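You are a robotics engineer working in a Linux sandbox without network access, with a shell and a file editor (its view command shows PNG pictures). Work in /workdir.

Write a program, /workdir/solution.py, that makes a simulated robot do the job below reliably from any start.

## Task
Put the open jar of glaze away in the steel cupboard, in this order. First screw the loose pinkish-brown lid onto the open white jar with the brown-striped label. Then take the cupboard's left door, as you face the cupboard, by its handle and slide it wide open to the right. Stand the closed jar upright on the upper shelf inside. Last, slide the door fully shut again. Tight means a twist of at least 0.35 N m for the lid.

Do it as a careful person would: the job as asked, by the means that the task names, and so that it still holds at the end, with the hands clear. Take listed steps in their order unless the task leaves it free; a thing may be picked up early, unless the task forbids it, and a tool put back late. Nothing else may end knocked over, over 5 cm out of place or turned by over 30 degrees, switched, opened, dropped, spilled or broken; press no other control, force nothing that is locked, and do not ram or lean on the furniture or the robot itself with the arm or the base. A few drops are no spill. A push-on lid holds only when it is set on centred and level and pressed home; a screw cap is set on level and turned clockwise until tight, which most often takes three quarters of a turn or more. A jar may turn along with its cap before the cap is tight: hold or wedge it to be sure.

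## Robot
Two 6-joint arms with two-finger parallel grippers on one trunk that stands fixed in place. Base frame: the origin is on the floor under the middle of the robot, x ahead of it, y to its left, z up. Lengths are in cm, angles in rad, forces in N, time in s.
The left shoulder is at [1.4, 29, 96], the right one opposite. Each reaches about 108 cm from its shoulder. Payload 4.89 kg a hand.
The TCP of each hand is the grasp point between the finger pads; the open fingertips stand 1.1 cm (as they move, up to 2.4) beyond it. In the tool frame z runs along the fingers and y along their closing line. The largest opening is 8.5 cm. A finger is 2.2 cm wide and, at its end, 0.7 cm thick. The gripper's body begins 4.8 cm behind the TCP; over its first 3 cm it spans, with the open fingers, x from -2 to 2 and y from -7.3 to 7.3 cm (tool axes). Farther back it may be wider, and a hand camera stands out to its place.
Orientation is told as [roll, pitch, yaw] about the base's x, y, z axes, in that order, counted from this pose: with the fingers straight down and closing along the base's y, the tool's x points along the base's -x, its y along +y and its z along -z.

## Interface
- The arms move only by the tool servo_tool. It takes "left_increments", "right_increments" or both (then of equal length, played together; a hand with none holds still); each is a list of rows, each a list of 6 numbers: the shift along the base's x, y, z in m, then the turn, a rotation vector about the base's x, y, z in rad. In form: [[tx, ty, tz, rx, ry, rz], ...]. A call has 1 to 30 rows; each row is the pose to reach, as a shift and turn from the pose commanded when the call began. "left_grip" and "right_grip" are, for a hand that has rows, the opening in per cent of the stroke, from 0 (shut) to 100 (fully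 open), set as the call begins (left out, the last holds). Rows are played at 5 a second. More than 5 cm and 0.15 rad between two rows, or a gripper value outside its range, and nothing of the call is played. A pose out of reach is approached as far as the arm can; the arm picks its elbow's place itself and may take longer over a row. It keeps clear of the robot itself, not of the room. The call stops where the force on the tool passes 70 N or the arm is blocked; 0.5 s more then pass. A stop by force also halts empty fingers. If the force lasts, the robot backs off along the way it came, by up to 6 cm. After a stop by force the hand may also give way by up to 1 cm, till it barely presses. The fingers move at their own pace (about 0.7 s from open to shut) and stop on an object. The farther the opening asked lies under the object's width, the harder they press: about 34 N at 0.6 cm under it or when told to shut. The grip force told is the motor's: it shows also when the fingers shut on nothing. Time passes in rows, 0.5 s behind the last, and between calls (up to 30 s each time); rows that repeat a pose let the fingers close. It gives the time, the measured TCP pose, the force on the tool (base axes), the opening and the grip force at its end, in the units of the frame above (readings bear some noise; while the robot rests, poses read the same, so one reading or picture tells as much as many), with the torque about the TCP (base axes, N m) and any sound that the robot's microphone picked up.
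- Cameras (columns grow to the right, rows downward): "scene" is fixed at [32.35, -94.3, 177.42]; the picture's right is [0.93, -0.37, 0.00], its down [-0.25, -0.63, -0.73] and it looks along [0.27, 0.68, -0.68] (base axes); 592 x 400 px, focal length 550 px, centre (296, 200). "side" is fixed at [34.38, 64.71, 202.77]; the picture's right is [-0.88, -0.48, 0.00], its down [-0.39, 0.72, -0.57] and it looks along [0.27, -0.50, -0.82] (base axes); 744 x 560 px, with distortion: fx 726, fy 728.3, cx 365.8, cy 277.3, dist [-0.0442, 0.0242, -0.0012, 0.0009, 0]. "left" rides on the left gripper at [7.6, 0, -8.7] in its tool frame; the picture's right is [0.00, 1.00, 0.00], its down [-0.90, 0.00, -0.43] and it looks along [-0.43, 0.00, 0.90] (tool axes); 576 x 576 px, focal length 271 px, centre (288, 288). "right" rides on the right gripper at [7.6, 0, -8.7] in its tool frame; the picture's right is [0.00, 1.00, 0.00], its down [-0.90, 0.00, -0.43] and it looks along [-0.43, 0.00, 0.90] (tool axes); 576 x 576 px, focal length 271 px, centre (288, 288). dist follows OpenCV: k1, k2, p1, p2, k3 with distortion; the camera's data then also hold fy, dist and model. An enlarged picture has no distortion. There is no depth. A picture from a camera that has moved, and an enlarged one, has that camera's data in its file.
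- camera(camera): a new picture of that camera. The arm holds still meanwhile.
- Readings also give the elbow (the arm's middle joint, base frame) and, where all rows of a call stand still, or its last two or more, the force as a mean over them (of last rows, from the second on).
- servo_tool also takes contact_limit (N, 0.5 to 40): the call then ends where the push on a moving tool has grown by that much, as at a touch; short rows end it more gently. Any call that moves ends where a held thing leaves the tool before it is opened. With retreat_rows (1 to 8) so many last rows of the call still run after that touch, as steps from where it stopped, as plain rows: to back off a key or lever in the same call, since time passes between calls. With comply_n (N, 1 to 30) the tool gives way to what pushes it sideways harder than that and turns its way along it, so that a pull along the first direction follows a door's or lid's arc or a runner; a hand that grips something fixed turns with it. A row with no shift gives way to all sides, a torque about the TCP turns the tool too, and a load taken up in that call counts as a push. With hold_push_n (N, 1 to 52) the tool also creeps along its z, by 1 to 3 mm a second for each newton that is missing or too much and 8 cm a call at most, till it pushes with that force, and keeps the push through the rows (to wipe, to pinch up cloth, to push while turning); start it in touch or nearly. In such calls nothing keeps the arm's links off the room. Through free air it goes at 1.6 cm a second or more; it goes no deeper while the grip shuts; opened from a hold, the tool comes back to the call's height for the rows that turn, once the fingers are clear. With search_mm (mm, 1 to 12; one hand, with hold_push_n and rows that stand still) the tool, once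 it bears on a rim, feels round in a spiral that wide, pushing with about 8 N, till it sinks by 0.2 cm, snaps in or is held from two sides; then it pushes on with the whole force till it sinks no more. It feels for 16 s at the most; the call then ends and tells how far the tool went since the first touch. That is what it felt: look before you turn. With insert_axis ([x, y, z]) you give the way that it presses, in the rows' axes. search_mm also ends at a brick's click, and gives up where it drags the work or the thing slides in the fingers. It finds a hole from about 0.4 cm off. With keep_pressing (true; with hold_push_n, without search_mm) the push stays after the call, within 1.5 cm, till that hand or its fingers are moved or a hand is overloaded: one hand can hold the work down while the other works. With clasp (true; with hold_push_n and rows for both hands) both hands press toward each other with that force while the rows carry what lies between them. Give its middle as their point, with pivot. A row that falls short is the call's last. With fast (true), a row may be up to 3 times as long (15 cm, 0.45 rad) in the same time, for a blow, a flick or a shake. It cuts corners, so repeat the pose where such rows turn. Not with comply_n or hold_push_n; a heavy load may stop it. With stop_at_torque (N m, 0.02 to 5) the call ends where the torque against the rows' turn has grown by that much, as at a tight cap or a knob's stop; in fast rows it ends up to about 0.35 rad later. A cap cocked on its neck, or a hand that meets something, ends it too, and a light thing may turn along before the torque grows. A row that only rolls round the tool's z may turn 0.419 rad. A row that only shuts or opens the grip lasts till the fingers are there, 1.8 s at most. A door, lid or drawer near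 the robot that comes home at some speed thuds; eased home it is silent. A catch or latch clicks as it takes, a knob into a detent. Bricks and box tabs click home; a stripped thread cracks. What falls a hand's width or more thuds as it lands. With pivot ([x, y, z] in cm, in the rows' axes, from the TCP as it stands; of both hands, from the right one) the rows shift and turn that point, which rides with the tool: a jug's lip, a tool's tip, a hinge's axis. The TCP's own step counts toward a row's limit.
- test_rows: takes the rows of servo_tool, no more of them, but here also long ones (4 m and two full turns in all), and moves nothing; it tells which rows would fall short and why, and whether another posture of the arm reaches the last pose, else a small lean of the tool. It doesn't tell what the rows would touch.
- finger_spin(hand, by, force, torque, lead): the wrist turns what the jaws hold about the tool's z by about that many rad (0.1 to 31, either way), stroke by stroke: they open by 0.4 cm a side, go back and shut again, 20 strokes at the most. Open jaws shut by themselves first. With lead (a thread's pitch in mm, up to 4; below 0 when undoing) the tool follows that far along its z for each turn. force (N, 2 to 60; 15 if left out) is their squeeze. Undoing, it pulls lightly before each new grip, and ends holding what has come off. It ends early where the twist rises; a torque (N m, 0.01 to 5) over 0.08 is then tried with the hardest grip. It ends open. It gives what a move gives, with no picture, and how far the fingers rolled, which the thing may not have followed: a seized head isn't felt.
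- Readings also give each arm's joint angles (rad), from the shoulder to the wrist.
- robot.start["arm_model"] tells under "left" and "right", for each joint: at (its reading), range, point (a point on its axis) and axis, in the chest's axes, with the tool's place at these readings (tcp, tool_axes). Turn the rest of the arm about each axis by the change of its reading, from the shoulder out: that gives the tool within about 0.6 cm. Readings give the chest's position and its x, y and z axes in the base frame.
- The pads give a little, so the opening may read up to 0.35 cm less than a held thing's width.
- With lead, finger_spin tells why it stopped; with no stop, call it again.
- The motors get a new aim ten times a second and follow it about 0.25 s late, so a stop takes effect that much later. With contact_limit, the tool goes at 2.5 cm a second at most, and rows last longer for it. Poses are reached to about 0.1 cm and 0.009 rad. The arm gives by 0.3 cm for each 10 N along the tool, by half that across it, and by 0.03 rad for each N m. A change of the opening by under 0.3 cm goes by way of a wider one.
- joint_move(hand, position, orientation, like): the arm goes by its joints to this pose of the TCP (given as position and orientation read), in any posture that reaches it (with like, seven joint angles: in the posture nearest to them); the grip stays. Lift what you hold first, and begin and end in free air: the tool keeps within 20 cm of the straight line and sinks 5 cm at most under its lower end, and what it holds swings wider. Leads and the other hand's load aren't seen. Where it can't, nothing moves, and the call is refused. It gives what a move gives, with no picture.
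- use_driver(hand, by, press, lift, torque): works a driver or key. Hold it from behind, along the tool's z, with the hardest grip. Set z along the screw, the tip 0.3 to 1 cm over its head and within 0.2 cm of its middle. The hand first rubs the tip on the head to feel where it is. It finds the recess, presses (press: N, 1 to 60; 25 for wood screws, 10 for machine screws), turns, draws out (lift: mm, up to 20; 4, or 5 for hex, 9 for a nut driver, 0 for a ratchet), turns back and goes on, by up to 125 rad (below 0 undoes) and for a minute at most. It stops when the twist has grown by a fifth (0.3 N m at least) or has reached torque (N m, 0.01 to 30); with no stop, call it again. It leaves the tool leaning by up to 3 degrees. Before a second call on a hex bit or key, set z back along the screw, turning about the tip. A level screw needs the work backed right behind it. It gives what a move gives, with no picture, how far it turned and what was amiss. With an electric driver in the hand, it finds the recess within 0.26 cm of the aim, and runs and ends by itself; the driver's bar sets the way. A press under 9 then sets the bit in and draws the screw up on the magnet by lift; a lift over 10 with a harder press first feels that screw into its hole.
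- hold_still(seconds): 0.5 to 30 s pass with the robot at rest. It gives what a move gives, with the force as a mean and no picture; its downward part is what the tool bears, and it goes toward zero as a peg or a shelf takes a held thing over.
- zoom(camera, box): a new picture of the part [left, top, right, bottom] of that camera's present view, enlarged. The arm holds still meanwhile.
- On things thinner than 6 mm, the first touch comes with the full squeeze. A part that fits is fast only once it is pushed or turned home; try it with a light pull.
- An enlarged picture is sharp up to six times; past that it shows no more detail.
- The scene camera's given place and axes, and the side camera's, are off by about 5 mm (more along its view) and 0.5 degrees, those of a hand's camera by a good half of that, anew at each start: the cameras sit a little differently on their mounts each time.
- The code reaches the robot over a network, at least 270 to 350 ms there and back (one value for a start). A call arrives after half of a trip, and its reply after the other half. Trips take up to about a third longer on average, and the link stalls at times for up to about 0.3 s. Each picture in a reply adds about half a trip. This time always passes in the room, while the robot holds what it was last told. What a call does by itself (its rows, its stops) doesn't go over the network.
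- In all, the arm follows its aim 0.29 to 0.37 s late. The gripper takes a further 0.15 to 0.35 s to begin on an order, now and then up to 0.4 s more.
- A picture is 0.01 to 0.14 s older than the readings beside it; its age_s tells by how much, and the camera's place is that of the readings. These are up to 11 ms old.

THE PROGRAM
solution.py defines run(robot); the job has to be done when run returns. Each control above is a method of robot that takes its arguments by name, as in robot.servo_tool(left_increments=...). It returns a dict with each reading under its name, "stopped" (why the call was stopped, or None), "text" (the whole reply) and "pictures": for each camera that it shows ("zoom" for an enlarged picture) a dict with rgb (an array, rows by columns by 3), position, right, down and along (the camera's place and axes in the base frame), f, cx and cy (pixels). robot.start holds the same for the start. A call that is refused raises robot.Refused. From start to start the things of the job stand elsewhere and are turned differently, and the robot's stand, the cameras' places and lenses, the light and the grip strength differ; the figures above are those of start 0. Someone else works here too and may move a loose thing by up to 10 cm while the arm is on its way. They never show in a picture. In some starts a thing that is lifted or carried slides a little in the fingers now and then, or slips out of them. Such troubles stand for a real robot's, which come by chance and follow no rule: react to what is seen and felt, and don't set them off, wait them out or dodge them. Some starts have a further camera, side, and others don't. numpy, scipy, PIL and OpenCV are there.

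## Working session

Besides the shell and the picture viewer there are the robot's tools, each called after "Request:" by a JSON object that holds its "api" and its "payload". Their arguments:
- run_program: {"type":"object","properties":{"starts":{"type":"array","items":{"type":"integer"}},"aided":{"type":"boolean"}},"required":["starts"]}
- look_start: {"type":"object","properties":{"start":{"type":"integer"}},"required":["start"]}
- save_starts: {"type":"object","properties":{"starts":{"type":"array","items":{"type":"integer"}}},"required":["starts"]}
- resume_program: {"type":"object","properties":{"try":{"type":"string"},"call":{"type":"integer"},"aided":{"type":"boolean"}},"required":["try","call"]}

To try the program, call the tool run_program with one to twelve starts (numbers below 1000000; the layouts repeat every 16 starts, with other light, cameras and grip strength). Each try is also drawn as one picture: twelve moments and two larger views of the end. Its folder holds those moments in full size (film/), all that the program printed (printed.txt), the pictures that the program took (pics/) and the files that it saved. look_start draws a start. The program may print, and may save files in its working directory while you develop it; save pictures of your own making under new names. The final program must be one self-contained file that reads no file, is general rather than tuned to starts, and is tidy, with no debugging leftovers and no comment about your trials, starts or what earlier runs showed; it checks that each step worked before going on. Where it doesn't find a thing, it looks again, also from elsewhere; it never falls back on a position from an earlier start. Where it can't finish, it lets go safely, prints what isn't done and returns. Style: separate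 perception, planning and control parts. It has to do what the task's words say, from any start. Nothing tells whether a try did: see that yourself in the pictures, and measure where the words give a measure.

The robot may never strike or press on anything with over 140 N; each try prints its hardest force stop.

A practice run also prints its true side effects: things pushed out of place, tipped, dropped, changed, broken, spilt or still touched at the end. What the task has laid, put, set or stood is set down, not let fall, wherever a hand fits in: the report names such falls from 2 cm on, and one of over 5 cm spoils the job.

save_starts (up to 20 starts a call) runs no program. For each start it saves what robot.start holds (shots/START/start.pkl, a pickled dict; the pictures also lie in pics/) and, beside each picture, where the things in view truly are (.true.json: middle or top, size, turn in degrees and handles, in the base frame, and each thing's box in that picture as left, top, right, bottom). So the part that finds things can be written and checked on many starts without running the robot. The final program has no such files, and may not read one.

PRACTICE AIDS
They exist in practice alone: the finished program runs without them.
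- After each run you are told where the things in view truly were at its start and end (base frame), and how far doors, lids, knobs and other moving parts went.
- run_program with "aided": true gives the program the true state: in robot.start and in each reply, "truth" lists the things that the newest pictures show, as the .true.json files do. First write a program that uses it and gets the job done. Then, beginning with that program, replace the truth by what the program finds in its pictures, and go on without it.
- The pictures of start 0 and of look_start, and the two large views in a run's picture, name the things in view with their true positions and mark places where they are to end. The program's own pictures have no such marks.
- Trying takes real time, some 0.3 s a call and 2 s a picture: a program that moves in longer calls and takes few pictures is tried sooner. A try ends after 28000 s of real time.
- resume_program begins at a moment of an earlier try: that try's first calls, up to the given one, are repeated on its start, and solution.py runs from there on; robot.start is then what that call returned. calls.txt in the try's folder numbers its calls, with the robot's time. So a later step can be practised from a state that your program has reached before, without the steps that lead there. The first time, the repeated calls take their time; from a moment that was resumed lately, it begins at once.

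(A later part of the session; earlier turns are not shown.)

View /workdir/view/m.png

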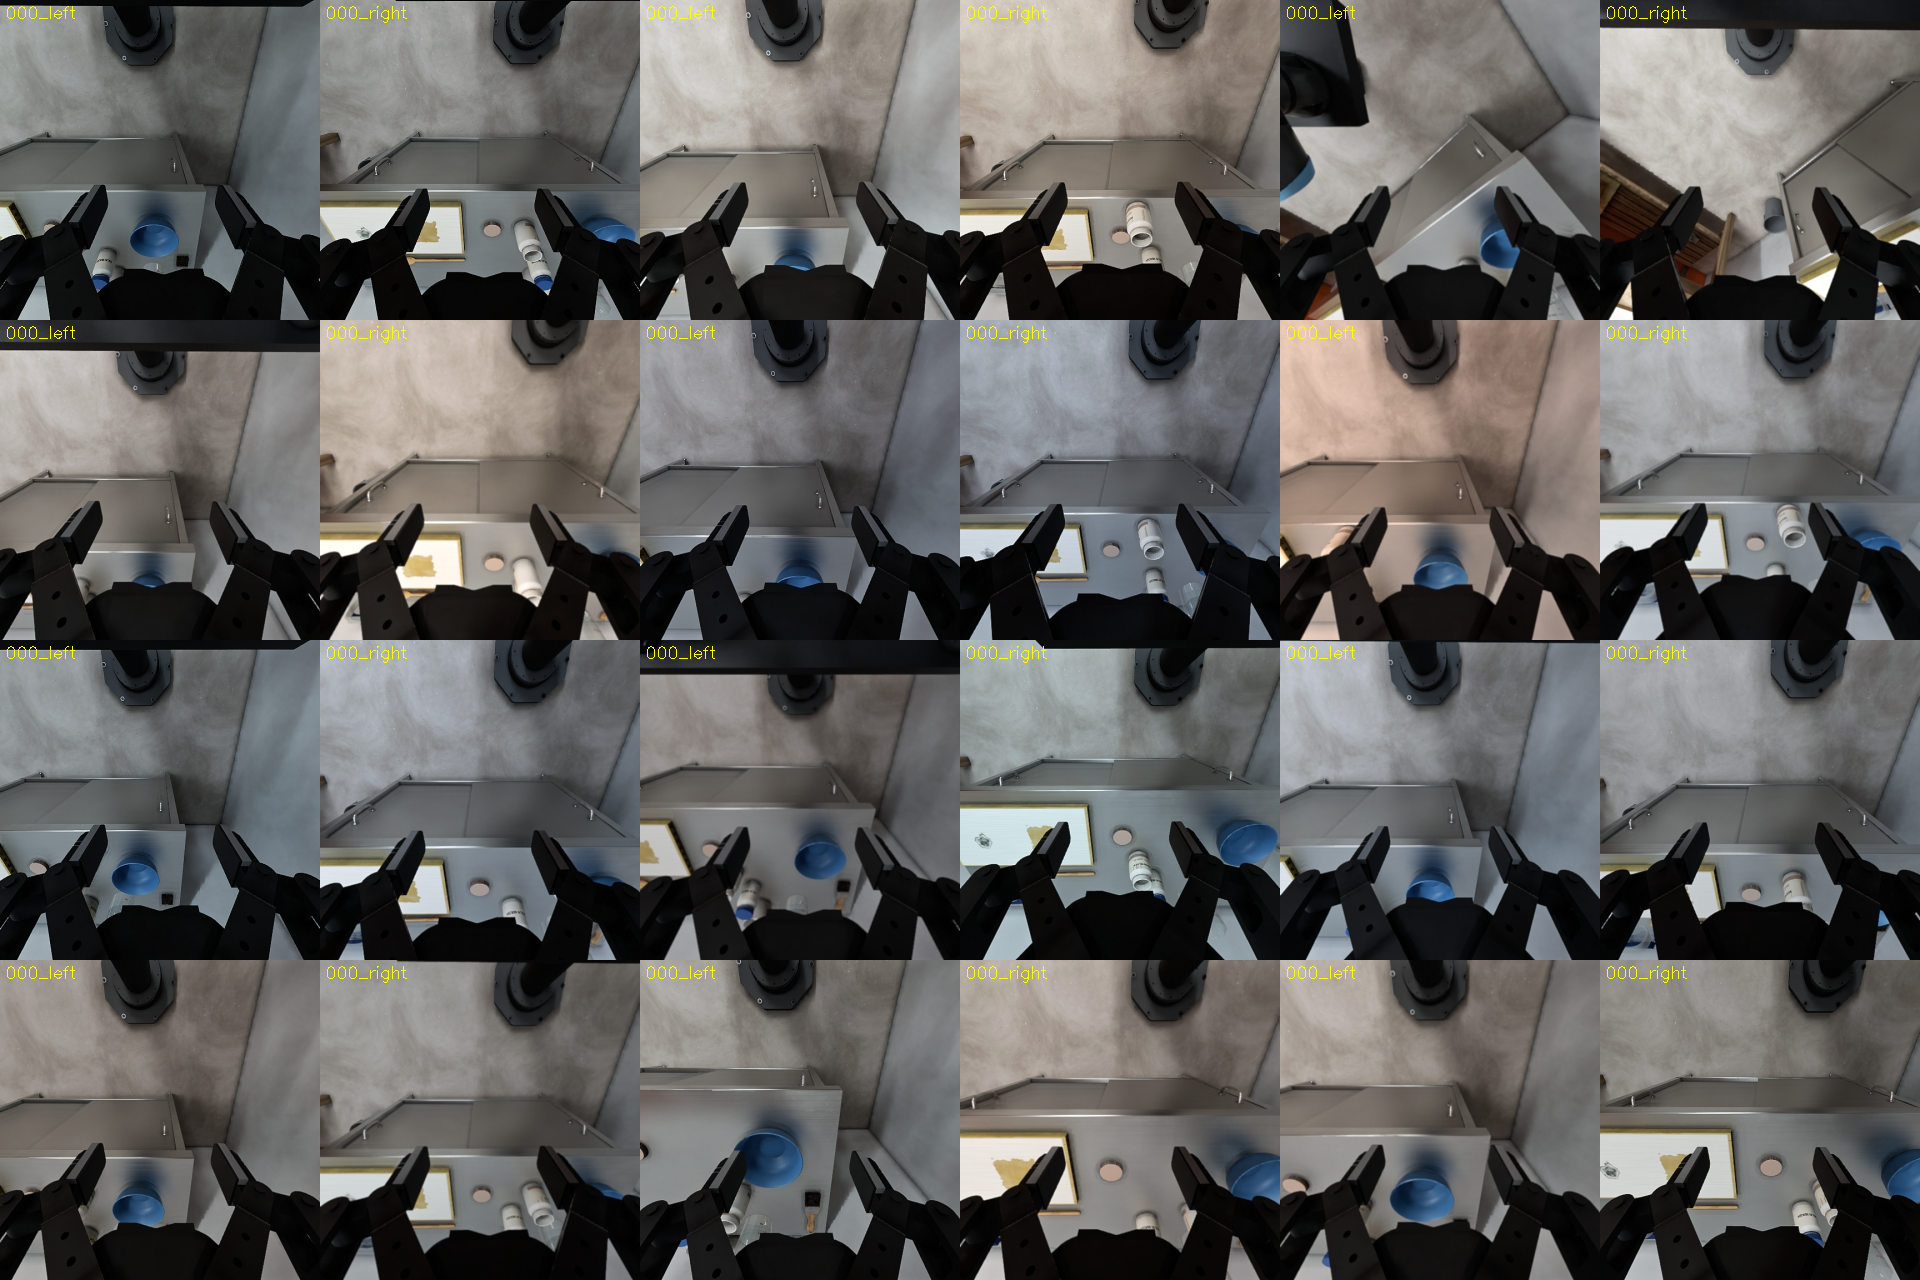

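View /workdir/view/m2.png

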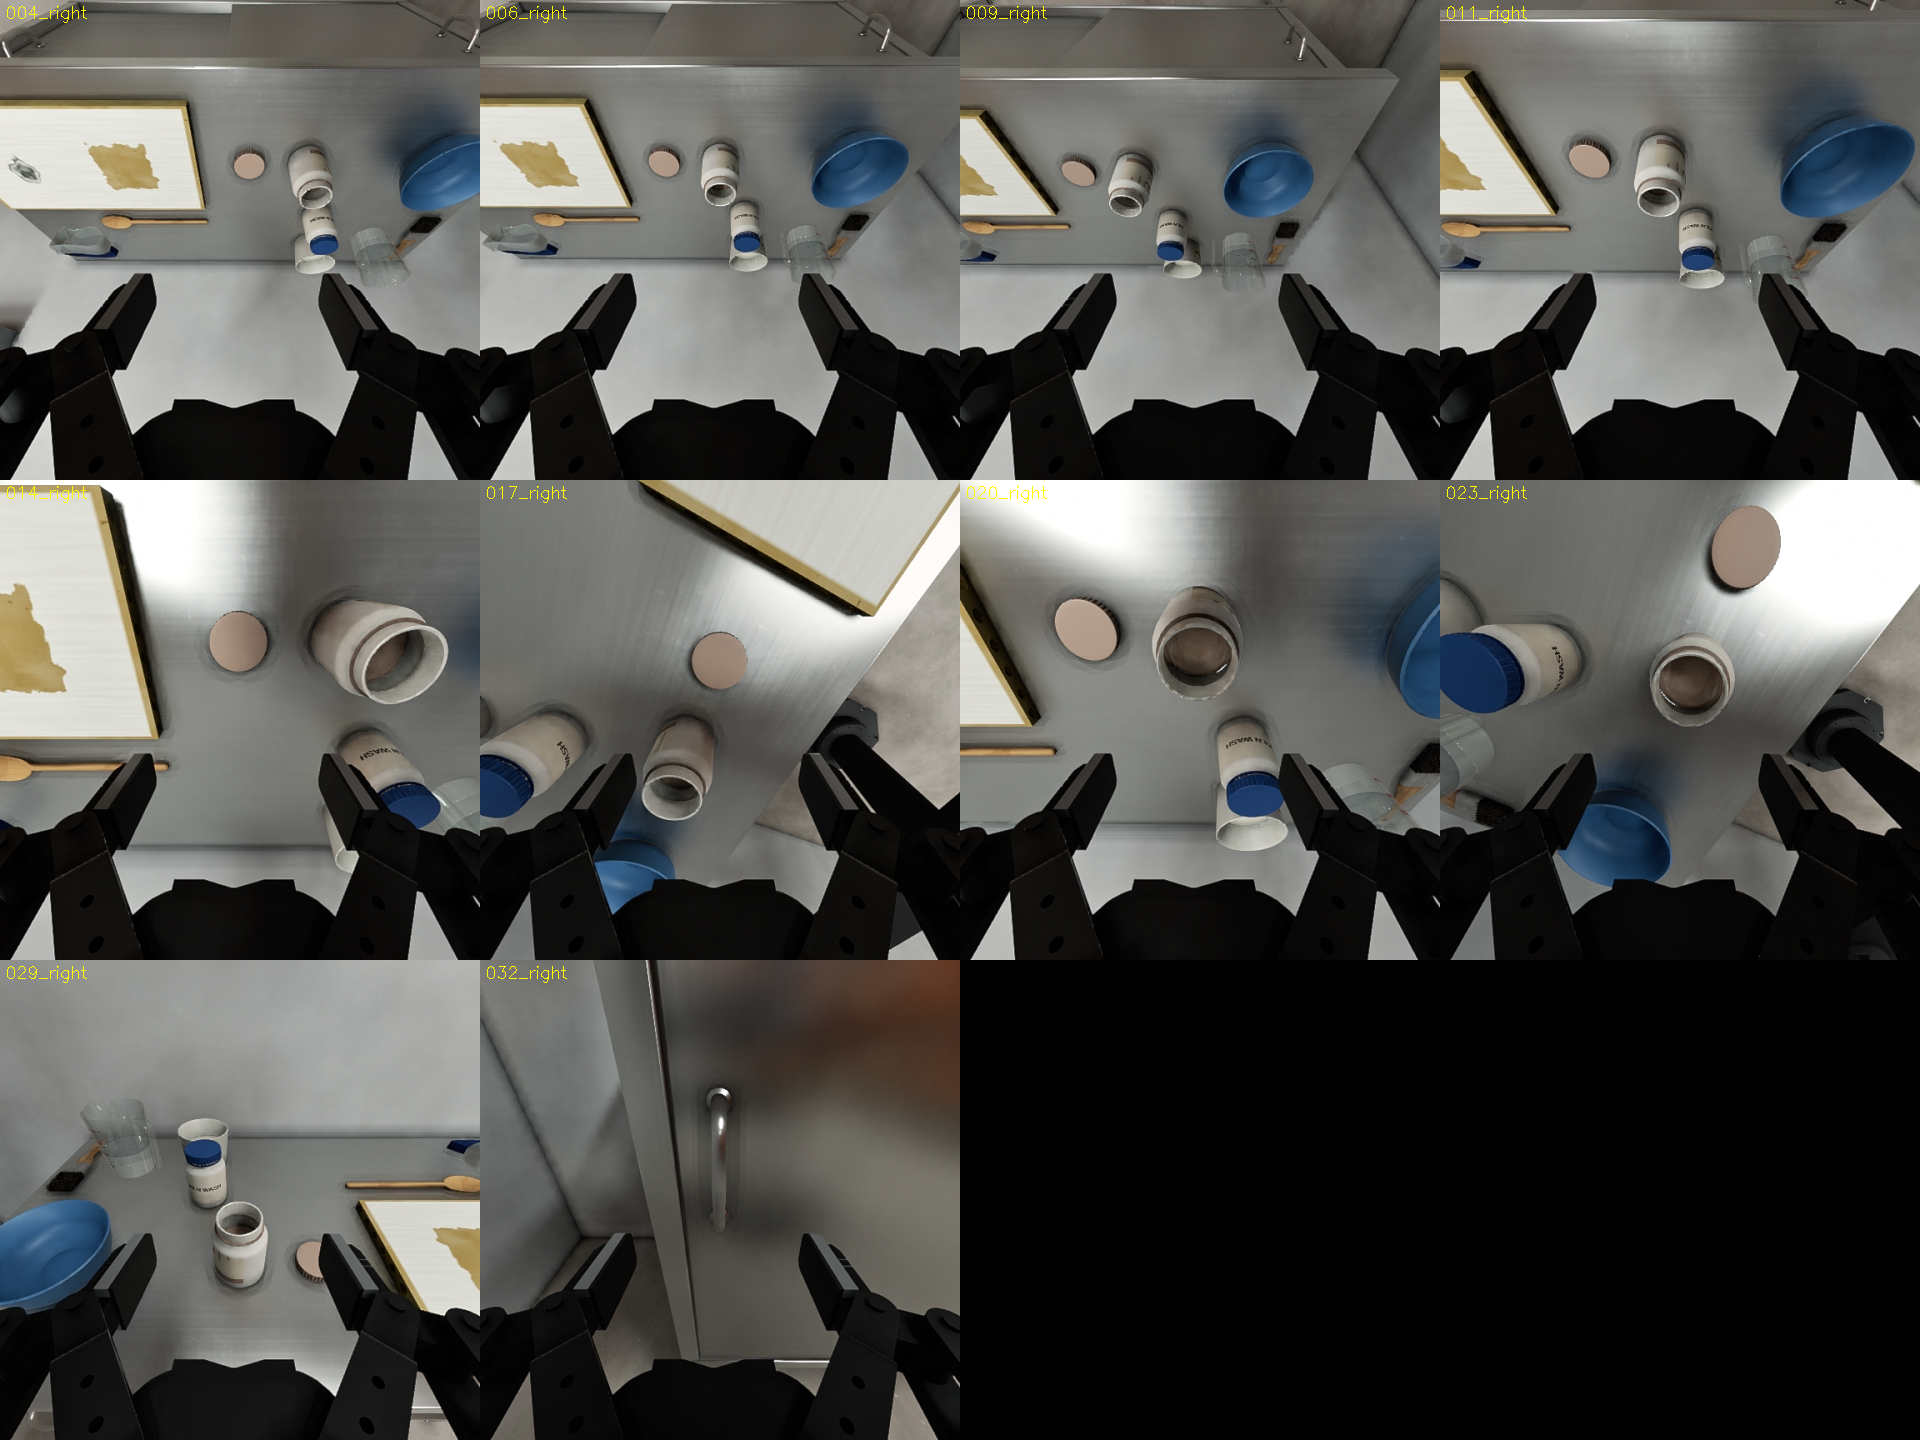

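```bash
cd /workdir; cat dev/ex2.py; echo ------; cat dev/ex3.py; echo ------; cat dev/ex4.py; for r in 005 006 007 008; do echo == $r; cut -c1-200 runs/${r}_start5/calls.txt | tail -32; done
```

```text
def T(b,name):
    for t in b.last.get('truth',[]):
        if name in t['name']: return t
def run(robot):
    b=Bot(robot); h='right'
    jar=np.array(T(b,'jar')['centre']); door=np.array(T(b,'door')['centre']); lid=door+[12.8,-23.6,0]
    Rd=R0@rot([0,0,1],0.0)
    Rd=rot(UP,-1.2)@R0
    b.line(h,[70,-32,112],Rd)
    b.line(h,[lid[0],lid[1],100],Rd,grip=92); b.show(h)
    r=b.call('camera',camera=h); print([(t['name'],t['centre'],t.get('yaw'),t.get('tilt')) for t in r['truth'] if t['name'] in('lid','glaze jar')])
    b.line(h,[lid[0],lid[1],93],Rd,hold=2); b.show(h)
    r=b.line(h,[lid[0],lid[1],90.5],Rd,step=0.25,contact_limit=4); b.show(h,'touch'); print(r['text'][:200])
    b.line(h,[lid[0],lid[1],92.05],Rd,hold=2); b.show(h)
    b.line(h,[lid[0],lid[1],92.05],Rd,grip=0,hold=3); b.show(h,'closed')
    r=b.call('camera',camera=h); print([(t['name'],t['centre'],t.get('yaw'),t.get('tilt')) for t in r['truth'] if t['name'] in('lid','glaze jar')])
    b.line(h,[lid[0],lid[1],106],Rd,hold=2); b.show(h,'lifted')
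    R1=rot(UP,2.0)@R0
    b.joints(h,ik(h,np.array([jar[0],jar[1],106]),R1,1)); b.line(h,[jar[0],jar[1],106],R1,hold=2); b.show(h,'over')
    r=b.call('camera',camera=h); print([(t['name'],t['centre'],t.get('yaw'),t.get('tilt')) for t in r['truth'] if t['name'] in('lid','glaze jar')])
    b.line(h,[jar[0],jar[1],104],R1,hold=2); b.show(h,'over')
    r=b.line(h,[jar[0],jar[1],101],R1,step=0.15,contact_limit=4); b.show(h,'touch'); print(r['text'][:200])
    r=b.call('camera',camera=h); print([(t['name'],t['centre'],t.get('yaw'),t.get('tilt')) for t in r['truth'] if t['name'] in('lid','glaze jar')])
    for i in range(11):
        P,R=b.pose(h)
        r=b.poses(h,[(P,rot(UP,-0.1*k)@R) for k in (1,2,3,4)],hold_push_n=30,stop_at_torque=0.6,keep_pressing=True); b.show(h,f'turn{i}')
        print([l for l in r['text'].split('\n') if not l.startswith(('left','right','chest','time'))])
        r2=b.call('camera',camera=h); print([(t['name'],t['centre'],t.get('yaw'),t.get('tilt')) for t in r2['truth'] if t['name'] in('lid','glaze jar')])
        if r['stopped']: break
    P,R=b.pose(h)
    b.line(h,P,R,grip=100,hold=4); b.line(h,P+[0,0,8],R)
    b.joints(h,ik(h,np.array([45,-40,120.]),R0,1))
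    h='left'
    P=np.array([50,15,100.]); R=tool_R(-0.2,0.5); q=ik(h,P,R,-1)
    b.call('joint_move',hand=h,position=list(P),orientation=list(R2rpy(R)),like=q7of(q))
    H=np.array(T(b,'door')['handles'][0]); R=tool_R(-0.3,0.1)
    b.line(h,H-8*R[:,2],R,grip=60); b.show(h)
    b.line(h,H,R,step=1,contact_limit=8,hold=2); b.show(h)
    b.line(h,H,R,grip=0,hold=4); b.show(h)
    b.call('camera',camera=h)
    for k in range(5):
        P,R=b.pose(h)
        r=b.line(h,P+[0,-10 if k<4 else -6,0],R,step=1,contact_limit=30); b.show(h,'slide'); print([l for l in r['text'].split('\n') if not l.startswith(('left','right','chest','time'))])
    b.call('camera',camera=h)
    P,R=b.pose(h); b.line(h,P,R,grip=60,hold=3); b.line(h,P-12*R[:,2],R)
    b.line(h,[50,0,72],tool_R(0,0.0)); b.call('camera',camera=h); b.call('camera',camera='scene'); b.call('camera',camera='side')
    b.line(h,[58,-3,55],tool_R(0,-0.2)); b.call('camera',camera=h)
    b.line(h,[58,8,65],tool_R(-0.2,-0.3)); b.call('camera',camera=h)
    b.line(h,[55,-8,65],tool_R(0.2,-0.3)); b.call('camera',camera=h)
------
def run(robot):
    b=Bot(robot); h='right'
    def tr():
        r2=b.call('camera',camera=h); print([(t['name'],t['centre'],t.get('yaw'),t.get('tilt')) for t in r2['truth'] if t['name'] in('lid','glaze jar') and t['centre'][0]<100])
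    def txt(r): print([l for l in r['text'].split('\n') if not l.startswith(('left','right','chest','time'))])
    b.show(h)
    P,R=b.pose(h)
    r=b.poses(h,[(P,R)]*4,hold_push_n=2); b.show(h,'unload'); txt(r)
    P,R=b.pose(h)
    b.line(h,P,R,grip=92,hold=4); b.show(h); tr()
    P,R=b.pose(h)
    r=b.poses(h,[(P,R@rot(UP,-0.25*k)) for k in range(1,17)]+[(P,R@rot(UP,-4))]*2); b.show(h); txt(r)
    P,R=b.pose(h); P[2]=102.15; b.line(h,P,R)
    P,R=b.pose(h)
    b.line(h,P,R,grip=0,hold=4); b.show(h); tr()
    for i in range(10):
        P,R=b.pose(h)
        r=b.poses(h,[(P,rot(UP,-0.05*k)@R) for k in (1,2,3,3,3,3)],hold_push_n=30 if i<7 else 45,stop_at_torque=0.8,keep_pressing=True); b.show(h,f'turn{i}'); txt(r)
        tr()
        if r['stopped']: break
    P,R=b.pose(h)
    b.line(h,P,R,grip=100,hold=4); b.line(h,P+[0,0,8],R); tr()
------
def run(robot):
    b=Bot(robot); h='right'
    def tr():
        r2=b.call('camera',camera=h); o=[(t['name'],t['centre'],t.get('yaw'),t.get('tilt')) for t in r2['truth'] if t['name'] in('lid','glaze jar') and t['centre'][0]<100]; print(o); return o
    def txt(r): print([l for l in r['text'].split('\n') if not l.startswith(('left','right','chest','time'))])
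    b.show(h); o=tr(); J=np.array(o[0][1])
    R=rot(UP,2.0)@R0
    b.joints(h,ik(h,np.array([J[0],J[1],108]),R,1),grip=52)
    b.line(h,[J[0],J[1],104.5],R,hold=2); b.show(h)
    b.line(h,[J[0],J[1],102.5],R,step=0.15,contact_limit=4); b.show(h,'touch')
    for i in range(5):
        P,R=b.pose(h)
        r=b.poses(h,[(P,rot(UP,-0.05*k)@R) for k in (0,0,0,1,2,3,4,4,4)],hold_push_n=[30,40,52,52,52][i],keep_pressing=True); b.show(h,f'turn{i}'); txt(r)
        tr()
        if r['stopped']: break
    P,R=b.pose(h)
    b.line(h,P+[0,0,8],R); o=tr(); J=np.array(o[0][1]); b.show(h)
    b.line(h,[J[0]-10,J[1]-15,115],R,grip=100)
    g='left'
    P=np.array([50,10,102.]); Rg=tool_R(-0.5,0.25); q=ik(g,P,Rg,-1)
    b.call('joint_move',hand=g,position=list(P),orientation=list(R2rpy(Rg)),like=q7of(q))
    G=np.array([J[0],J[1],95.0])
    b.line(g,G-12*Rg[:,2],Rg,hold=2); b.call('camera',camera=g)
    b.line(g,G+0.5*Rg[:,2],Rg,step=1,contact_limit=5,hold=2); b.show(g); b.call('camera',camera=g)
    P,_=b.pose(g); b.line(g,P,Rg,grip=0,hold=5); b.show(g); b.call('camera',camera=g)
    R=rot(UP,1.2)@R0
    b.line(h,[J[0],J[1],108],R,hold=1); o=tr(); J=np.array(o[0][1])
    b.line(h,[J[0],J[1],102.1],R,step=0.5,contact_limit=5,hold=2); b.show(h)
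    P,_=b.pose(h); b.line(h,P,R,grip=0,hold=5); b.show(h); b.call('camera',camera='scene'); b.call('camera',camera='side');b.call('camera',camera=g)
    for i in range(10):
        P,R=b.pose(h)
        r=b.call('servo_tool',right_increments=[[0,0,0,0,0,-0.04*k] for k in (1,2,3,3,3)]); b.show(h,f'turn{i}'); print(b.last['left_wrist_torque']); txt(r)
        tr()
        if r['stopped']: break
== 005
32 51.1 s servo_tool
33 51.4 s camera
34 53.4 s servo_tool
35 53.7 s camera
36 55.6 s servo_tool
37 55.9 s camera
38 58.4 s servo_tool
39 60.1 s servo_tool
40 65.5 s servo_tool
41 70.3 s joint_move
42 73.9 s servo_tool
43 78.4 s servo_tool
44 80.4 s servo_tool
45 80.7 s camera
46 85.8 s servo_tool
47 90.8 s servo_tool
48 95.8 s servo_tool
49 100.7 s servo_tool
50 104.0 s servo_tool
51 104.3 s camera
52 106.8 s servo_tool
53 108.6 s servo_tool
54 111.1 s servo_tool
55 111.5 s camera
56 112.0 s camera
57 112.5 s camera
58 115.0 s servo_tool
59 115.3 s camera
60 117.4 s servo_tool
61 117.7 s camera
62 120.1 s servo_tool
63 120.5 s camera
== 006
8 14.6 s camera
9 17.1 s servo_tool
10 23.7 s servo_tool
11 25.1 s servo_tool
12 25.4 s camera
13 27.2 s servo_tool
14 30.4 s servo_tool
15 30.5 s camera
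16 32.4 s servo_tool
17 32.7 s camera
18 34.6 s servo_tool
19 35.0 s camera
20 36.9 s servo_tool
21 37.0 s camera
22 39.0 s servo_tool
23 39.3 s camera
24 41.2 s servo_tool
25 41.5 s camera
26 43.6 s servo_tool
27 43.8 s camera
28 45.7 s servo_tool
29 46.0 s camera
30 47.9 s servo_tool
31 48.2 s camera
32 50.1 s servo_tool
33 50.3 s camera
34 52.2 s servo_tool
35 52.5 s camera
36 54.4 s servo_tool
37 54.8 s camera
38 57.3 s servo_tool
39 57.6 s camera
== 007
34 53.4 s servo_tool
35 53.7 s camera
36 55.6 s servo_tool
37 54.8 s camera
38 56.7 s servo_tool
39 59.5 s servo_tool
40 59.8 s camera
41 64.5 s servo_tool
42 65.7 s servo_tool
43 68.0 s servo_tool
44 68.3 s camera
45 70.6 s servo_tool
46 71.0 s camera
47 73.3 s servo_tool
48 73.6 s camera
49 75.9 s servo_tool
50 76.2 s camera
51 78.5 s servo_tool
52 78.9 s camera
53 81.2 s servo_tool
54 81.5 s camera
55 83.8 s servo_tool
56 84.1 s camera
57 86.5 s servo_tool
58 86.8 s camera
59 89.1 s servo_tool
60 89.4 s camera
61 91.0 s servo_tool
62 91.3 s camera
63 93.9 s servo_tool
64 95.4 s servo_tool
65 95.7 s camera
== 008
60 102.1 s camera
61 108.6 s servo_tool
62 109.0 s camera
63 111.3 s servo_tool
64 111.6 s camera
65 114.3 s servo_tool
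66 114.6 s camera
67 118.1 s servo_tool
68 120.2 s servo_tool
69 120.6 s camera
70 121.1 s camera
71 121.6 s camera
72 123.7 s servo_tool
73 124.0 s camera
74 126.1 s servo_tool
75 126.4 s camera
76 128.5 s servo_tool
77 128.8 s camera
78 131.6 s servo_tool
79 131.9 s camera
80 134.0 s servo_tool
81 134.3 s camera
82 136.4 s servo_tool
83 136.8 s camera
84 138.9 s servo_tool
85 139.2 s camera
86 141.3 s servo_tool
87 141.6 s camera
88 143.8 s servo_tool
89 144.1 s camera
90 146.2 s servo_tool
91 146.5 s camera
```

```bash
cd /workdir; for r in 005 006 007 008; do echo == $r; cut -c1-260 runs/${r}_start5/printed.txt | tail -45; done
```

```text
== 005
[('glaze jar', [74.0, -15.9, 95.6], -17.0, 0), ('lid', [74.0, -15.9, 101.2], -19.0, 0), ('lid', [103.0, -18.6, 100.9], -90.0, 0)]
turn1 right t 35.4 P [73.93, -15.99, 102.51] O [-0.012, -0.01, 1.206] F [-3.3, 1.2, 29.2] T [-0.12, 0.06, 0.06] w 6.44 g 31.9 q [0.18, 0.555, 0.0, 1.161, 1.73, 1.567, -1.028] stop None
[]
[('glaze jar', [74.0, -15.9, 95.6], -17.0, 0), ('lid', [74.0, -15.9, 101.1], -42.0, 0), ('lid', [103.0, -18.6, 100.9], -90.0, 0)]
turn2 right t 37.6 P [73.93, -15.95, 102.45] O [-0.01, -0.008, 0.803] F [-4.7, 0.6, 29.6] T [-0.14, -0.07, 0.08] w 6.44 g 31.4 q [0.182, 0.559, 0.0, 1.155, 1.726, 1.574, -0.621] stop None
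[]
[('glaze jar', [74.0, -15.9, 95.7], -18.0, 0), ('lid', [74.0, -15.9, 101.1], -65.0, 0), ('lid', [103.0, -18.6, 100.9], -90.0, 0)]
turn3 right t 40.0 P [73.92, -15.92, 102.42] O [-0.004, -0.012, 0.405] F [-4.6, 1.7, 27.5] T [-0.02, -0.09, 0.1] w 6.44 g 31.0 q [0.182, 0.557, 0.0, 1.157, 1.726, 1.571, -0.223] stop None
[]
[('glaze jar', [74.0, -15.9, 95.6], -18.0, 0), ('lid', [74.0, -15.9, 101.1], -88.0, 0), ('lid', [103.0, -18.6, 100.9], -90.0, 0)]
turn4 right t 42.2 P [73.91, -15.92, 102.39] O [-0.002, -0.017, 0.004] F [-3.7, 3.0, 28.8] T [-0.22, 0.11, 0.1] w 6.44 g 31.7 q [0.183, 0.555, 0.0, 1.162, 1.735, 1.574, 0.178] stop None
[]
[('glaze jar', [74.0, -15.9, 95.6], -18.0, 0), ('lid', [74.0, -15.9, 101.1], -111.0, 0), ('lid', [103.0, -18.6, 100.9], -90.0, 0)]
turn5 right t 44.4 P [73.93, -15.88, 102.36] O [0.002, -0.016, -0.396] F [-3.6, 2.4, 29.5] T [-0.08, 0.08, 0.08] w 6.44 g 32.1 q [0.183, 0.559, 0.0, 1.157, 1.73, 1.576, 0.579] stop None
[]
[('glaze jar', [74.0, -15.9, 95.6], -18.0, 0), ('lid', [74.0, -15.9, 101.0], -134.0, 0), ('lid', [103.0, -18.6, 100.9], -90.0, 0)]
turn6 right t 46.6 P [73.94, -15.83, 102.34] O [0.002, -0.014, -0.796] F [-1.2, 4.3, 31.5] T [-0.21, 0.19, 0.11] w 6.44 g 31.8 q [0.185, 0.562, 0.0, 1.152, 1.723, 1.581, 0.981] stop None
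[]
[('glaze jar', [74.0, -15.9, 95.6], -18.0, 0), ('lid', [74.0, -15.9, 101.0], -157.0, 0), ('lid', [103.0, -18.6, 100.9], -90.0, 0)]
turn7 right t 48.9 P [73.99, -15.84, 102.31] O [0.007, -0.005, -1.197] F [0.9, 3.8, 28.0] T [-0.22, 0.18, 0.04] w 6.44 g 31.6 q [0.183, 0.564, 0.0, 1.15, 1.721, 1.574, 1.381] stop None
[]
[('glaze jar', [74.1, -15.9, 95.7], -19.0, 0), ('lid', [74.0, -15.9, 101.0], -180.0, 0), ('lid', [103.0, -18.6, 100.9], -90.0, 0)]
turn8 right t 51.1 P [74.03, -15.86, 102.25] O [0.009, 0.002, -1.597] F [-0.8, 5.0, 31.2] T [0.03, 0.27, 0.05] w 6.44 g 31.7 q [0.182, 0.564, 0.0, 1.15, 1.723, 1.571, 1.778] stop None
[]
[('glaze jar', [74.1, -15.9, 95.6], -19.0, 0), ('lid', [74.1, -15.9, 101.0], 157.0, 0), ('lid', [103.0, -18.6, 100.9], -90.0, 0)]
turn9 right t 53.4 P [74.07, -15.88, 102.22] O [0.009, 0.004, -1.993] F [-0.1, 2.6, 30.1] T [-0.01, 0.14, 0.04] w 6.44 g 32.2 q [0.182, 0.565, 0.0, 1.148, 1.723, 1.573, 2.175] stop None
[]
[('glaze jar', [74.1, -15.9, 95.6], -19.0, 0), ('lid', [74.1, -15.9, 100.9], 135.0, 0), ('lid', [103.0, -18.6, 100.9], -90.0, 0)]
turn10 right t 55.6 P [74.08, -15.9, 102.2] O [0.01, 0.005, -2.393] F [0.5, 3.3, 28.1] T [-0.08, -0.01, 0.15] w 6.44 g 32.2 q [0.183, 0.564, 0.0, 1.152, 1.724, 1.576, 2.574] stop None
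[]
[('glaze jar', [74.1, -15.9, 95.6], -19.0, 0), ('lid', [74.1, -15.9, 100.9], 112.0, 0), ('lid', [103.0, -18.6, 100.9], -90.0, 0)]
 left t 73.9 P [61.74, 23.37, 63.79] O [-0.007, 1.471, 2.84] F [0.1, 0.0, 1.1] T [0.0, 0.0, -0.01] w 5.14 g 0.0 q [-0.054, 1.107, 0.0, 2.161, 1.592, -1.223, -0.037] stop None
 left t 78.4 P [69.37, 20.94, 62.93] O [-0.003, 1.471, 2.835] F [0.2, 0.7, 0.1] T [-0.01, 0.01, 0.02] w 5.14 g 0.1 q [0.01, 1.124, 0.0, 1.934, 1.384, -1.279, -0.03] stop None
 left t 80.4 P [69.42, 20.95, 63.06] O [0.067, 1.47, 2.911] F [-1.4, -3.1, -0.5] T [-0.15, 0.03, 0.09] w 1.12 g 31.8 q [0.014, 1.121, 0.0, 1.936, 1.381, -1.288, -0.023] stop None
slide left t 85.8 P [69.4, 11.06, 63.05] O [0.075, 1.471, 2.92] F [-2.2, 0.6, -0.9] T [-0.23, 0.21, -0.01] w 1.12 g 32.3 q [0.244, 1.136, 0.0, 1.815, 1.281, -1.518, 0.002] stop None
[]
slide left t 90.8 P [69.4, 1.1, 63.07] O [0.073, 1.472, 2.918] F [-1.2, 1.0, 0.9] T [-0.18, 0.3, -0.07] w 1.12 g 32.0 q [0.442, 1.173, 0.0, 1.635, 1.138, -1.714, 0.021] stop None
[]
slide left t 95.8 P [69.41, -8.92, 63.07] O [0.073, 1.47, 2.918] F [-2.5, 2.5, -0.2] T [-0.2, 0.19, 0.03] w 1.12 g 31.1 q [0.6, 1.241, 0.0, 1.395, 0.96, -1.874, 0.038] stop None
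[]
slide left t 100.7 P [69.4, -18.94, 63.05] O [0.07, 1.47, 2.916] F [-0.3, 1.5, 0.5] T [-0.29, 0.24, 0.01] w 1.12 g 32.1 q [0.728, 1.354, 0.0, 1.075, 0.749, -2.0, 0.054] stop None
[]
STOP stopped in row 6 (left hand): the force on the tool changed by as much as was asked; the commanded pose now lies on the row's line, as far along as the tool got
slide left t 104.0 P [69.41, -23.04, 63.06] O [0.08, 1.47, 2.937] F [0.1, 2.2, 0.3] T [-0.16, -0.08, 0.22] w 1.12 g 32.0 q [0.775, 1.424, 0.0, 0.897, 0.637, -2.059, 0.063] stop stopped in row 6 (left hand): the force on the tool changed by as much as was asked
["stopped in row 6 (left hand): the force on the tool changed by as much as was asked; the commanded pose now lies on the row's line, as far along as the tool got"]
== 006
 right t 54.8 P [74.1, -15.93, 102.16] O [0.014, 0.009, -2.396] F [1.2, 2.7, 29.0] T [-0.01, 0.08, 0.14] w 6.44 g 32.0 q [0.183, 0.562, 0.0, 1.157, 1.733, 1.578, 2.578] stop None
 right t 57.3 P [74.02, -16.09, 100.56] O [0.0, -0.003, -2.396] F [-0.5, 0.1, 0.8] T [-0.03, -0.01, -0.02] w 7.84 g 0.1 q [0.18, 0.572, 0.0, 1.175, 1.745, 1.573, 2.576] stop None
[('glaze jar', [74.1, -16.0, 95.6], -19.0, 0), ('lid', [74.1, -16.0, 100.9], 112.0, 0)]
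Traceback (most recent call last):
  File "solution.py", line 101, in run
    b.poses(h,[(P,rot(UP,0.25*k)@R) for k in range(1,17)]+[(P,rot(UP,4)@R)]*2); b.show(h)
    ~~~~~~~^^^^^^^^^^^^^^^^^^^^^^^^^^^^^^^^^^^^^^^^^^^^^^^^^^^^^^^^^^^^^^^^^^^
  File "solution.py", line 79, in poses
    r=s.call('servo_tool',**a)
  File "solution.py", line 67, in call
    r=getattr(s.r,name)(**k)
Refused: row 1 steps farther than a row can; nothing moved
== 007
 right t 54.8 P [74.09, -15.92, 102.17] O [0.014, 0.009, -2.396] F [1.0, 3.5, 29.5] T [-0.02, 0.02, 0.18] w 6.45 g 31.5 q [0.183, 0.562, 0.0, 1.157, 1.733, 1.578, 2.578] stop None
unload right t 56.7 P [74.07, -16.03, 102.19] O [0.013, 0.005, -2.4] F [1.5, 0.3, 2.7] T [-0.01, -0.27, 0.07] w 6.45 g 31.9 q [0.182, 0.56, 0.0, 1.157, 1.728, 1.58, 2.583] stop None
[]
 right t 59.5 P [74.07, -16.04, 102.19] O [0.016, 0.005, -2.402] F [0.9, 0.8, -0.2] T [0.01, -0.01, 0.0] w 7.84 g 0.1 q [0.183, 0.56, 0.0, 1.159, 1.731, 1.581, 2.585] stop None
[('glaze jar', [74.0, -16.0, 95.6], -19.0, 0), ('lid', [74.0, -16.0, 100.9], 112.0, 0)]
 right t 64.5 P [74.01, -16.1, 102.06] O [-0.026, -0.004, 1.595] F [0.5, 0.6, -1.2] T [0.01, 0.02, 0.0] w 7.84 g 0.0 q [0.18, 0.55, 0.0, 1.18, 1.756, 1.573, -1.417] stop None
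[]
 right t 68.0 P [74.01, -16.08, 102.19] O [-0.026, -0.002, 1.6] F [0.4, -0.4, -0.4] T [-0.01, 0.02, -0.02] w 6.44 g 31.4 q [0.18, 0.55, 0.0, 1.178, 1.754, 1.573, -1.421] stop None
[('glaze jar', [74.0, -16.0, 95.6], -19.0, 0), ('lid', [74.0, -16.0, 100.9], 112.0, 0)]
turn0 right t 70.6 P [74.0, -16.07, 102.18] O [-0.028, -0.002, 1.457] F [-2.8, -1.0, 30.7] T [0.0, 0.4, 0.19] w 6.44 g 31.8 q [0.182, 0.552, 0.0, 1.178, 1.756, 1.578, -1.276] stop None
[]
[('glaze jar', [74.0, -16.0, 95.6], -22.0, 0), ('lid', [74.0, -16.0, 100.9], 104.0, 0)]
turn1 right t 73.3 P [74.02, -16.09, 102.17] O [-0.031, 0.0, 1.309] F [-4.1, -2.9, 31.5] T [-0.08, 0.43, 0.28] w 6.44 g 31.9 q [0.183, 0.552, 0.0, 1.176, 1.756, 1.583, -1.127] stop None
[]
[('glaze jar', [74.1, -16.1, 95.6], -28.0, 0), ('lid', [74.1, -16.1, 100.9], 96.0, 0)]
turn2 right t 75.9 P [74.04, -16.04, 102.16] O [-0.035, -0.002, 1.161] F [-2.0, -1.9, 31.1] T [-0.04, 0.33, 0.26] w 6.44 g 32.1 q [0.185, 0.552, 0.0, 1.176, 1.759, 1.588, -0.976] stop None
[]
[('glaze jar', [74.1, -16.0, 95.6], -36.0, 0), ('lid', [74.1, -16.0, 100.9], 88.0, 0)]
turn3 right t 78.5 P [74.12, -15.99, 102.16] O [-0.037, -0.003, 1.01] F [-1.5, 0.5, 29.4] T [-0.08, 0.06, 0.28] w 6.44 g 32.0 q [0.187, 0.557, 0.0, 1.171, 1.756, 1.592, -0.824] stop None
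[]
[('glaze jar', [74.2, -16.0, 95.6], -45.0, 0), ('lid', [74.2, -16.0, 100.9], 79.0, 0)]
turn4 right t 81.2 P [74.13, -16.0, 102.15] O [-0.037, -0.007, 0.858] F [-0.9, -1.3, 29.7] T [-0.08, 0.11, 0.3] w 6.44 g 31.2 q [0.188, 0.557, 0.0, 1.169, 1.752, 1.595, -0.672] stop None
[]
[('glaze jar', [74.2, -16.0, 95.6], -53.0, 0), ('lid', [74.2, -16.0, 100.9], 71.0, 0)]
turn5 right t 83.8 P [74.12, -15.98, 102.15] O [-0.037, -0.005, 0.712] F [-0.6, -1.3, 30.4] T [-0.03, 0.09, 0.26] w 6.44 g 31.3 q [0.188, 0.56, 0.0, 1.162, 1.745, 1.599, -0.524] stop None
[]
[('glaze jar', [74.2, -16.0, 95.6], -61.0, 0), ('lid', [74.2, -16.0, 100.9], 62.0, 0)]
turn6 right t 86.5 P [74.15, -15.96, 102.14] O [-0.035, -0.01, 0.56] F [-0.1, -0.9, 30.5] T [-0.03, 0.1, 0.28] w 6.44 g 32.1 q [0.19, 0.562, 0.0, 1.161, 1.745, 1.599, -0.37] stop None
[]
[('glaze jar', [74.2, -16.0, 95.6], -70.0, 0), ('lid', [74.2, -16.0, 100.9], 54.0, 0)]
turn7 right t 89.1 P [74.18, -15.97, 101.13] O [-0.019, -0.019, 0.405] F [-2.1, 0.8, 41.1] T [0.47, 0.13, 0.17] w 6.33 g 29.9 q [0.185, 0.565, 0.0, 1.182, 1.768, 1.587, -0.222] stop None
[]
[('glaze jar', [74.2, -16.0, 95.6], -72.0, 0), ('lid', [74.2, -16.0, 100.9], 50.0, 0)]
STOP stopped in row 3 (right hand): the held thing left the tool; the commanded pose is now the measured one
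turn8 right t 91.0 P [74.19, -16.03, 101.0] O [-0.014, -0.016, 0.347] F [-0.8, 0.6, 2.7] T [0.15, 0.07, 0.0] w 6.37 g 31.1 q [0.183, 0.565, 0.0, 1.182, 1.765, 1.581, -0.164] stop stopped in row 3 (right hand): the held thing left the tool; the commanded pose i
['stopped in row 3 (right hand): the held thing left the tool; the commanded pose is now the measured one']
[('glaze jar', [74.3, -16.1, 95.7], -75.0, 0), ('lid', [74.3, -16.0, 100.9], 48.0, 0)]
[('glaze jar', [74.3, -16.1, 95.6], -75.0, 0), ('lid', [74.3, -16.1, 100.9], 48.0, 0)]
== 008
 left t 111.3 P [74.88, -16.27, 94.99] O [0.009, 1.321, 2.644] F [-0.4, 1.0, 0.7] T [0.04, -0.02, -0.01] w 7.52 g 31.8 q [0.569, 0.843, 0.0, 1.082, 0.103, -1.632, 0.017] stop None
[('glaze jar', [74.5, -16.1, 95.6], -60.0, 0), ('lid', [74.5, -16.1, 100.9], 56.0, 0)]
STOP stopped in row 12 (right hand): the force on the tool changed by as much as was asked (hand on the other arm); the commanded pose now lies on the row's line, as far along as the tool got
 right t 118.1 P [74.59, -16.15, 103.09] O [0.002, 0.0, 1.197] F [-0.6, 0.0, -0.3] T [0.01, -0.01, 0.03] w 8.53 g 0.1 q [0.176, 0.576, 0.0, 1.105, 1.679, 1.569, -1.021] stop stopped in row 12 (right hand): the force on the tool changed by as much as was asked 
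 right t 120.2 P [74.49, -16.07, 103.16] O [0.005, 0.0, 1.199] F [-2.3, 1.1, 2.2] T [0.06, 0.11, 0.01] w 6.42 g 31.6 q [0.176, 0.576, 0.0, 1.103, 1.674, 1.569, -1.021] stop None
turn0 right t 123.7 P [74.47, -16.09, 103.16] O [0.004, 0.0, 1.103] F [-2.6, 1.7, 3.3] T [0.05, 0.24, 0.66] w 6.42 g 32.4 q [0.176, 0.574, 0.0, 1.107, 1.677, 1.569, -0.925] stop None
[0.2, 0.13, -0.57]
[]
[('glaze jar', [74.5, -16.1, 95.6], -62.0, 0), ('lid', [74.5, -16.1, 100.9], 50.0, 0)]
turn1 right t 126.1 P [74.48, -16.09, 103.15] O [0.004, 0.002, 0.993] F [-3.3, 1.1, 0.7] T [0.16, 0.21, 1.01] w 6.42 g 31.9 q [0.176, 0.574, 0.0, 1.105, 1.677, 1.569, -0.817] stop None
[0.03, -0.02, -0.95]
[]
[('glaze jar', [74.5, -16.1, 95.6], -62.0, 0), ('lid', [74.5, -16.1, 100.9], 44.0, 0)]
turn2 right t 128.5 P [74.45, -16.07, 103.17] O [0.003, 0.004, 0.871] F [-3.7, 1.8, 1.7] T [0.16, 0.27, 0.99] w 6.36 g 31.5 q [0.178, 0.574, 0.0, 1.105, 1.676, 1.571, -0.693] stop None
[0.03, -0.05, -0.96]
[]
[('glaze jar', [74.5, -16.0, 95.7], -68.0, 0), ('lid', [74.5, -16.0, 100.9], 39.0, 0)]
turn3 right t 131.6 P [74.49, -16.15, 103.19] O [-0.002, 0.0, 0.745] F [0.5, -0.9, 0.7] T [0.02, 0.18, 0.84] w 6.36 g 31.2 q [0.178, 0.572, 0.0, 1.11, 1.682, 1.573, -0.569] stop None
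[-0.17, -0.25, -0.87]
[]
[('glaze jar', [74.6, -16.1, 95.7], -75.0, 0), ('lid', [74.6, -16.1, 100.9], 32.0, 0)]
turn4 right t 134.0 P [74.54, -16.09, 103.18] O [-0.002, 0.0, 0.655] F [-0.5, 0.5, 2.3] T [-0.01, -0.03, 1.78] w 6.3 g 31.3 q [0.178, 0.574, 0.0, 1.107, 1.681, 1.573, -0.476] stop None
[0.02, 0.04, -1.82]
[]
[('glaze jar', [74.5, -16.1, 95.7], -78.0, 0), ('lid', [74.5, -16.1, 100.9], 29.0, 0)]
turn5 right t 136.4 P [74.54, -16.09, 103.17] O [0.002, 0.0, 0.538] F [0.0, 1.9, 0.4] T [0.08, 0.03, 1.72] w 6.41 g 31.5 q [0.176, 0.574, 0.0, 1.107, 1.679, 1.569, -0.36] stop None
[0.07, 0.02, -1.73]
[]
[('glaze jar', [74.5, -16.1, 95.7], -81.0, 0), ('lid', [74.5, -16.1, 100.9], 25.0, 0)]
turn6 right t 138.9 P [74.48, -16.03, 103.14] O [0.003, -0.004, 0.408] F [-0.8, 3.4, 2.8] T [0.15, 0.1, 1.58] w 6.41 g 31.5 q [0.178, 0.571, 0.0, 1.114, 1.686, 1.567, -0.23] stop None
[0.04, -0.1, -1.53]
[]
[('glaze jar', [74.4, -16.0, 95.7], -88.0, 0), ('lid', [74.4, -16.0, 100.9], 19.0, 0)]
turn7 right t 141.3 P [74.52, -16.07, 103.16] O [0.007, -0.002, 0.269] F [-1.1, 3.8, 2.7] T [0.21, 0.15, 1.04] w 6.41 g 32.1 q [0.176, 0.572, 0.0, 1.11, 1.684, 1.564, -0.094] stop None
[0.05, -0.19, -1.04]
[]
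[('glaze jar', [74.4, -16.0, 95.7], -96.0, 1), ('lid', [74.5, -16.1, 100.9], 11.0, 0)]
turn8 right t 143.8 P [74.59, -16.09, 103.17] O [0.0, -0.003, 0.148] F [1.2, 1.0, 0.8] T [0.01, -0.06, 0.84] w 6.41 g 31.8 q [0.178, 0.572, 0.0, 1.11, 1.686, 1.571, 0.028] stop None
[0.03, -0.07, -0.89]
[]
[('glaze jar', [74.5, -16.1, 95.7], -102.0, 0), ('lid', [74.5, -16.1, 100.9], 4.0, 0)]
turn9 right t 146.2 P [74.59, -16.11, 103.15] O [0.0, -0.002, 0.051] F [0.2, 1.3, 2.6] T [0.02, 0.04, 1.58] w 6.41 g 31.6 q [0.178, 0.572, 0.0, 1.11, 1.684, 1.571, 0.126] stop None
[-0.02, -0.02, -1.58]
[]
[('glaze jar', [74.5, -16.1, 95.7], -108.0, 0), ('lid', [74.5, -16.1, 100.9], -1.0, 0)]
```

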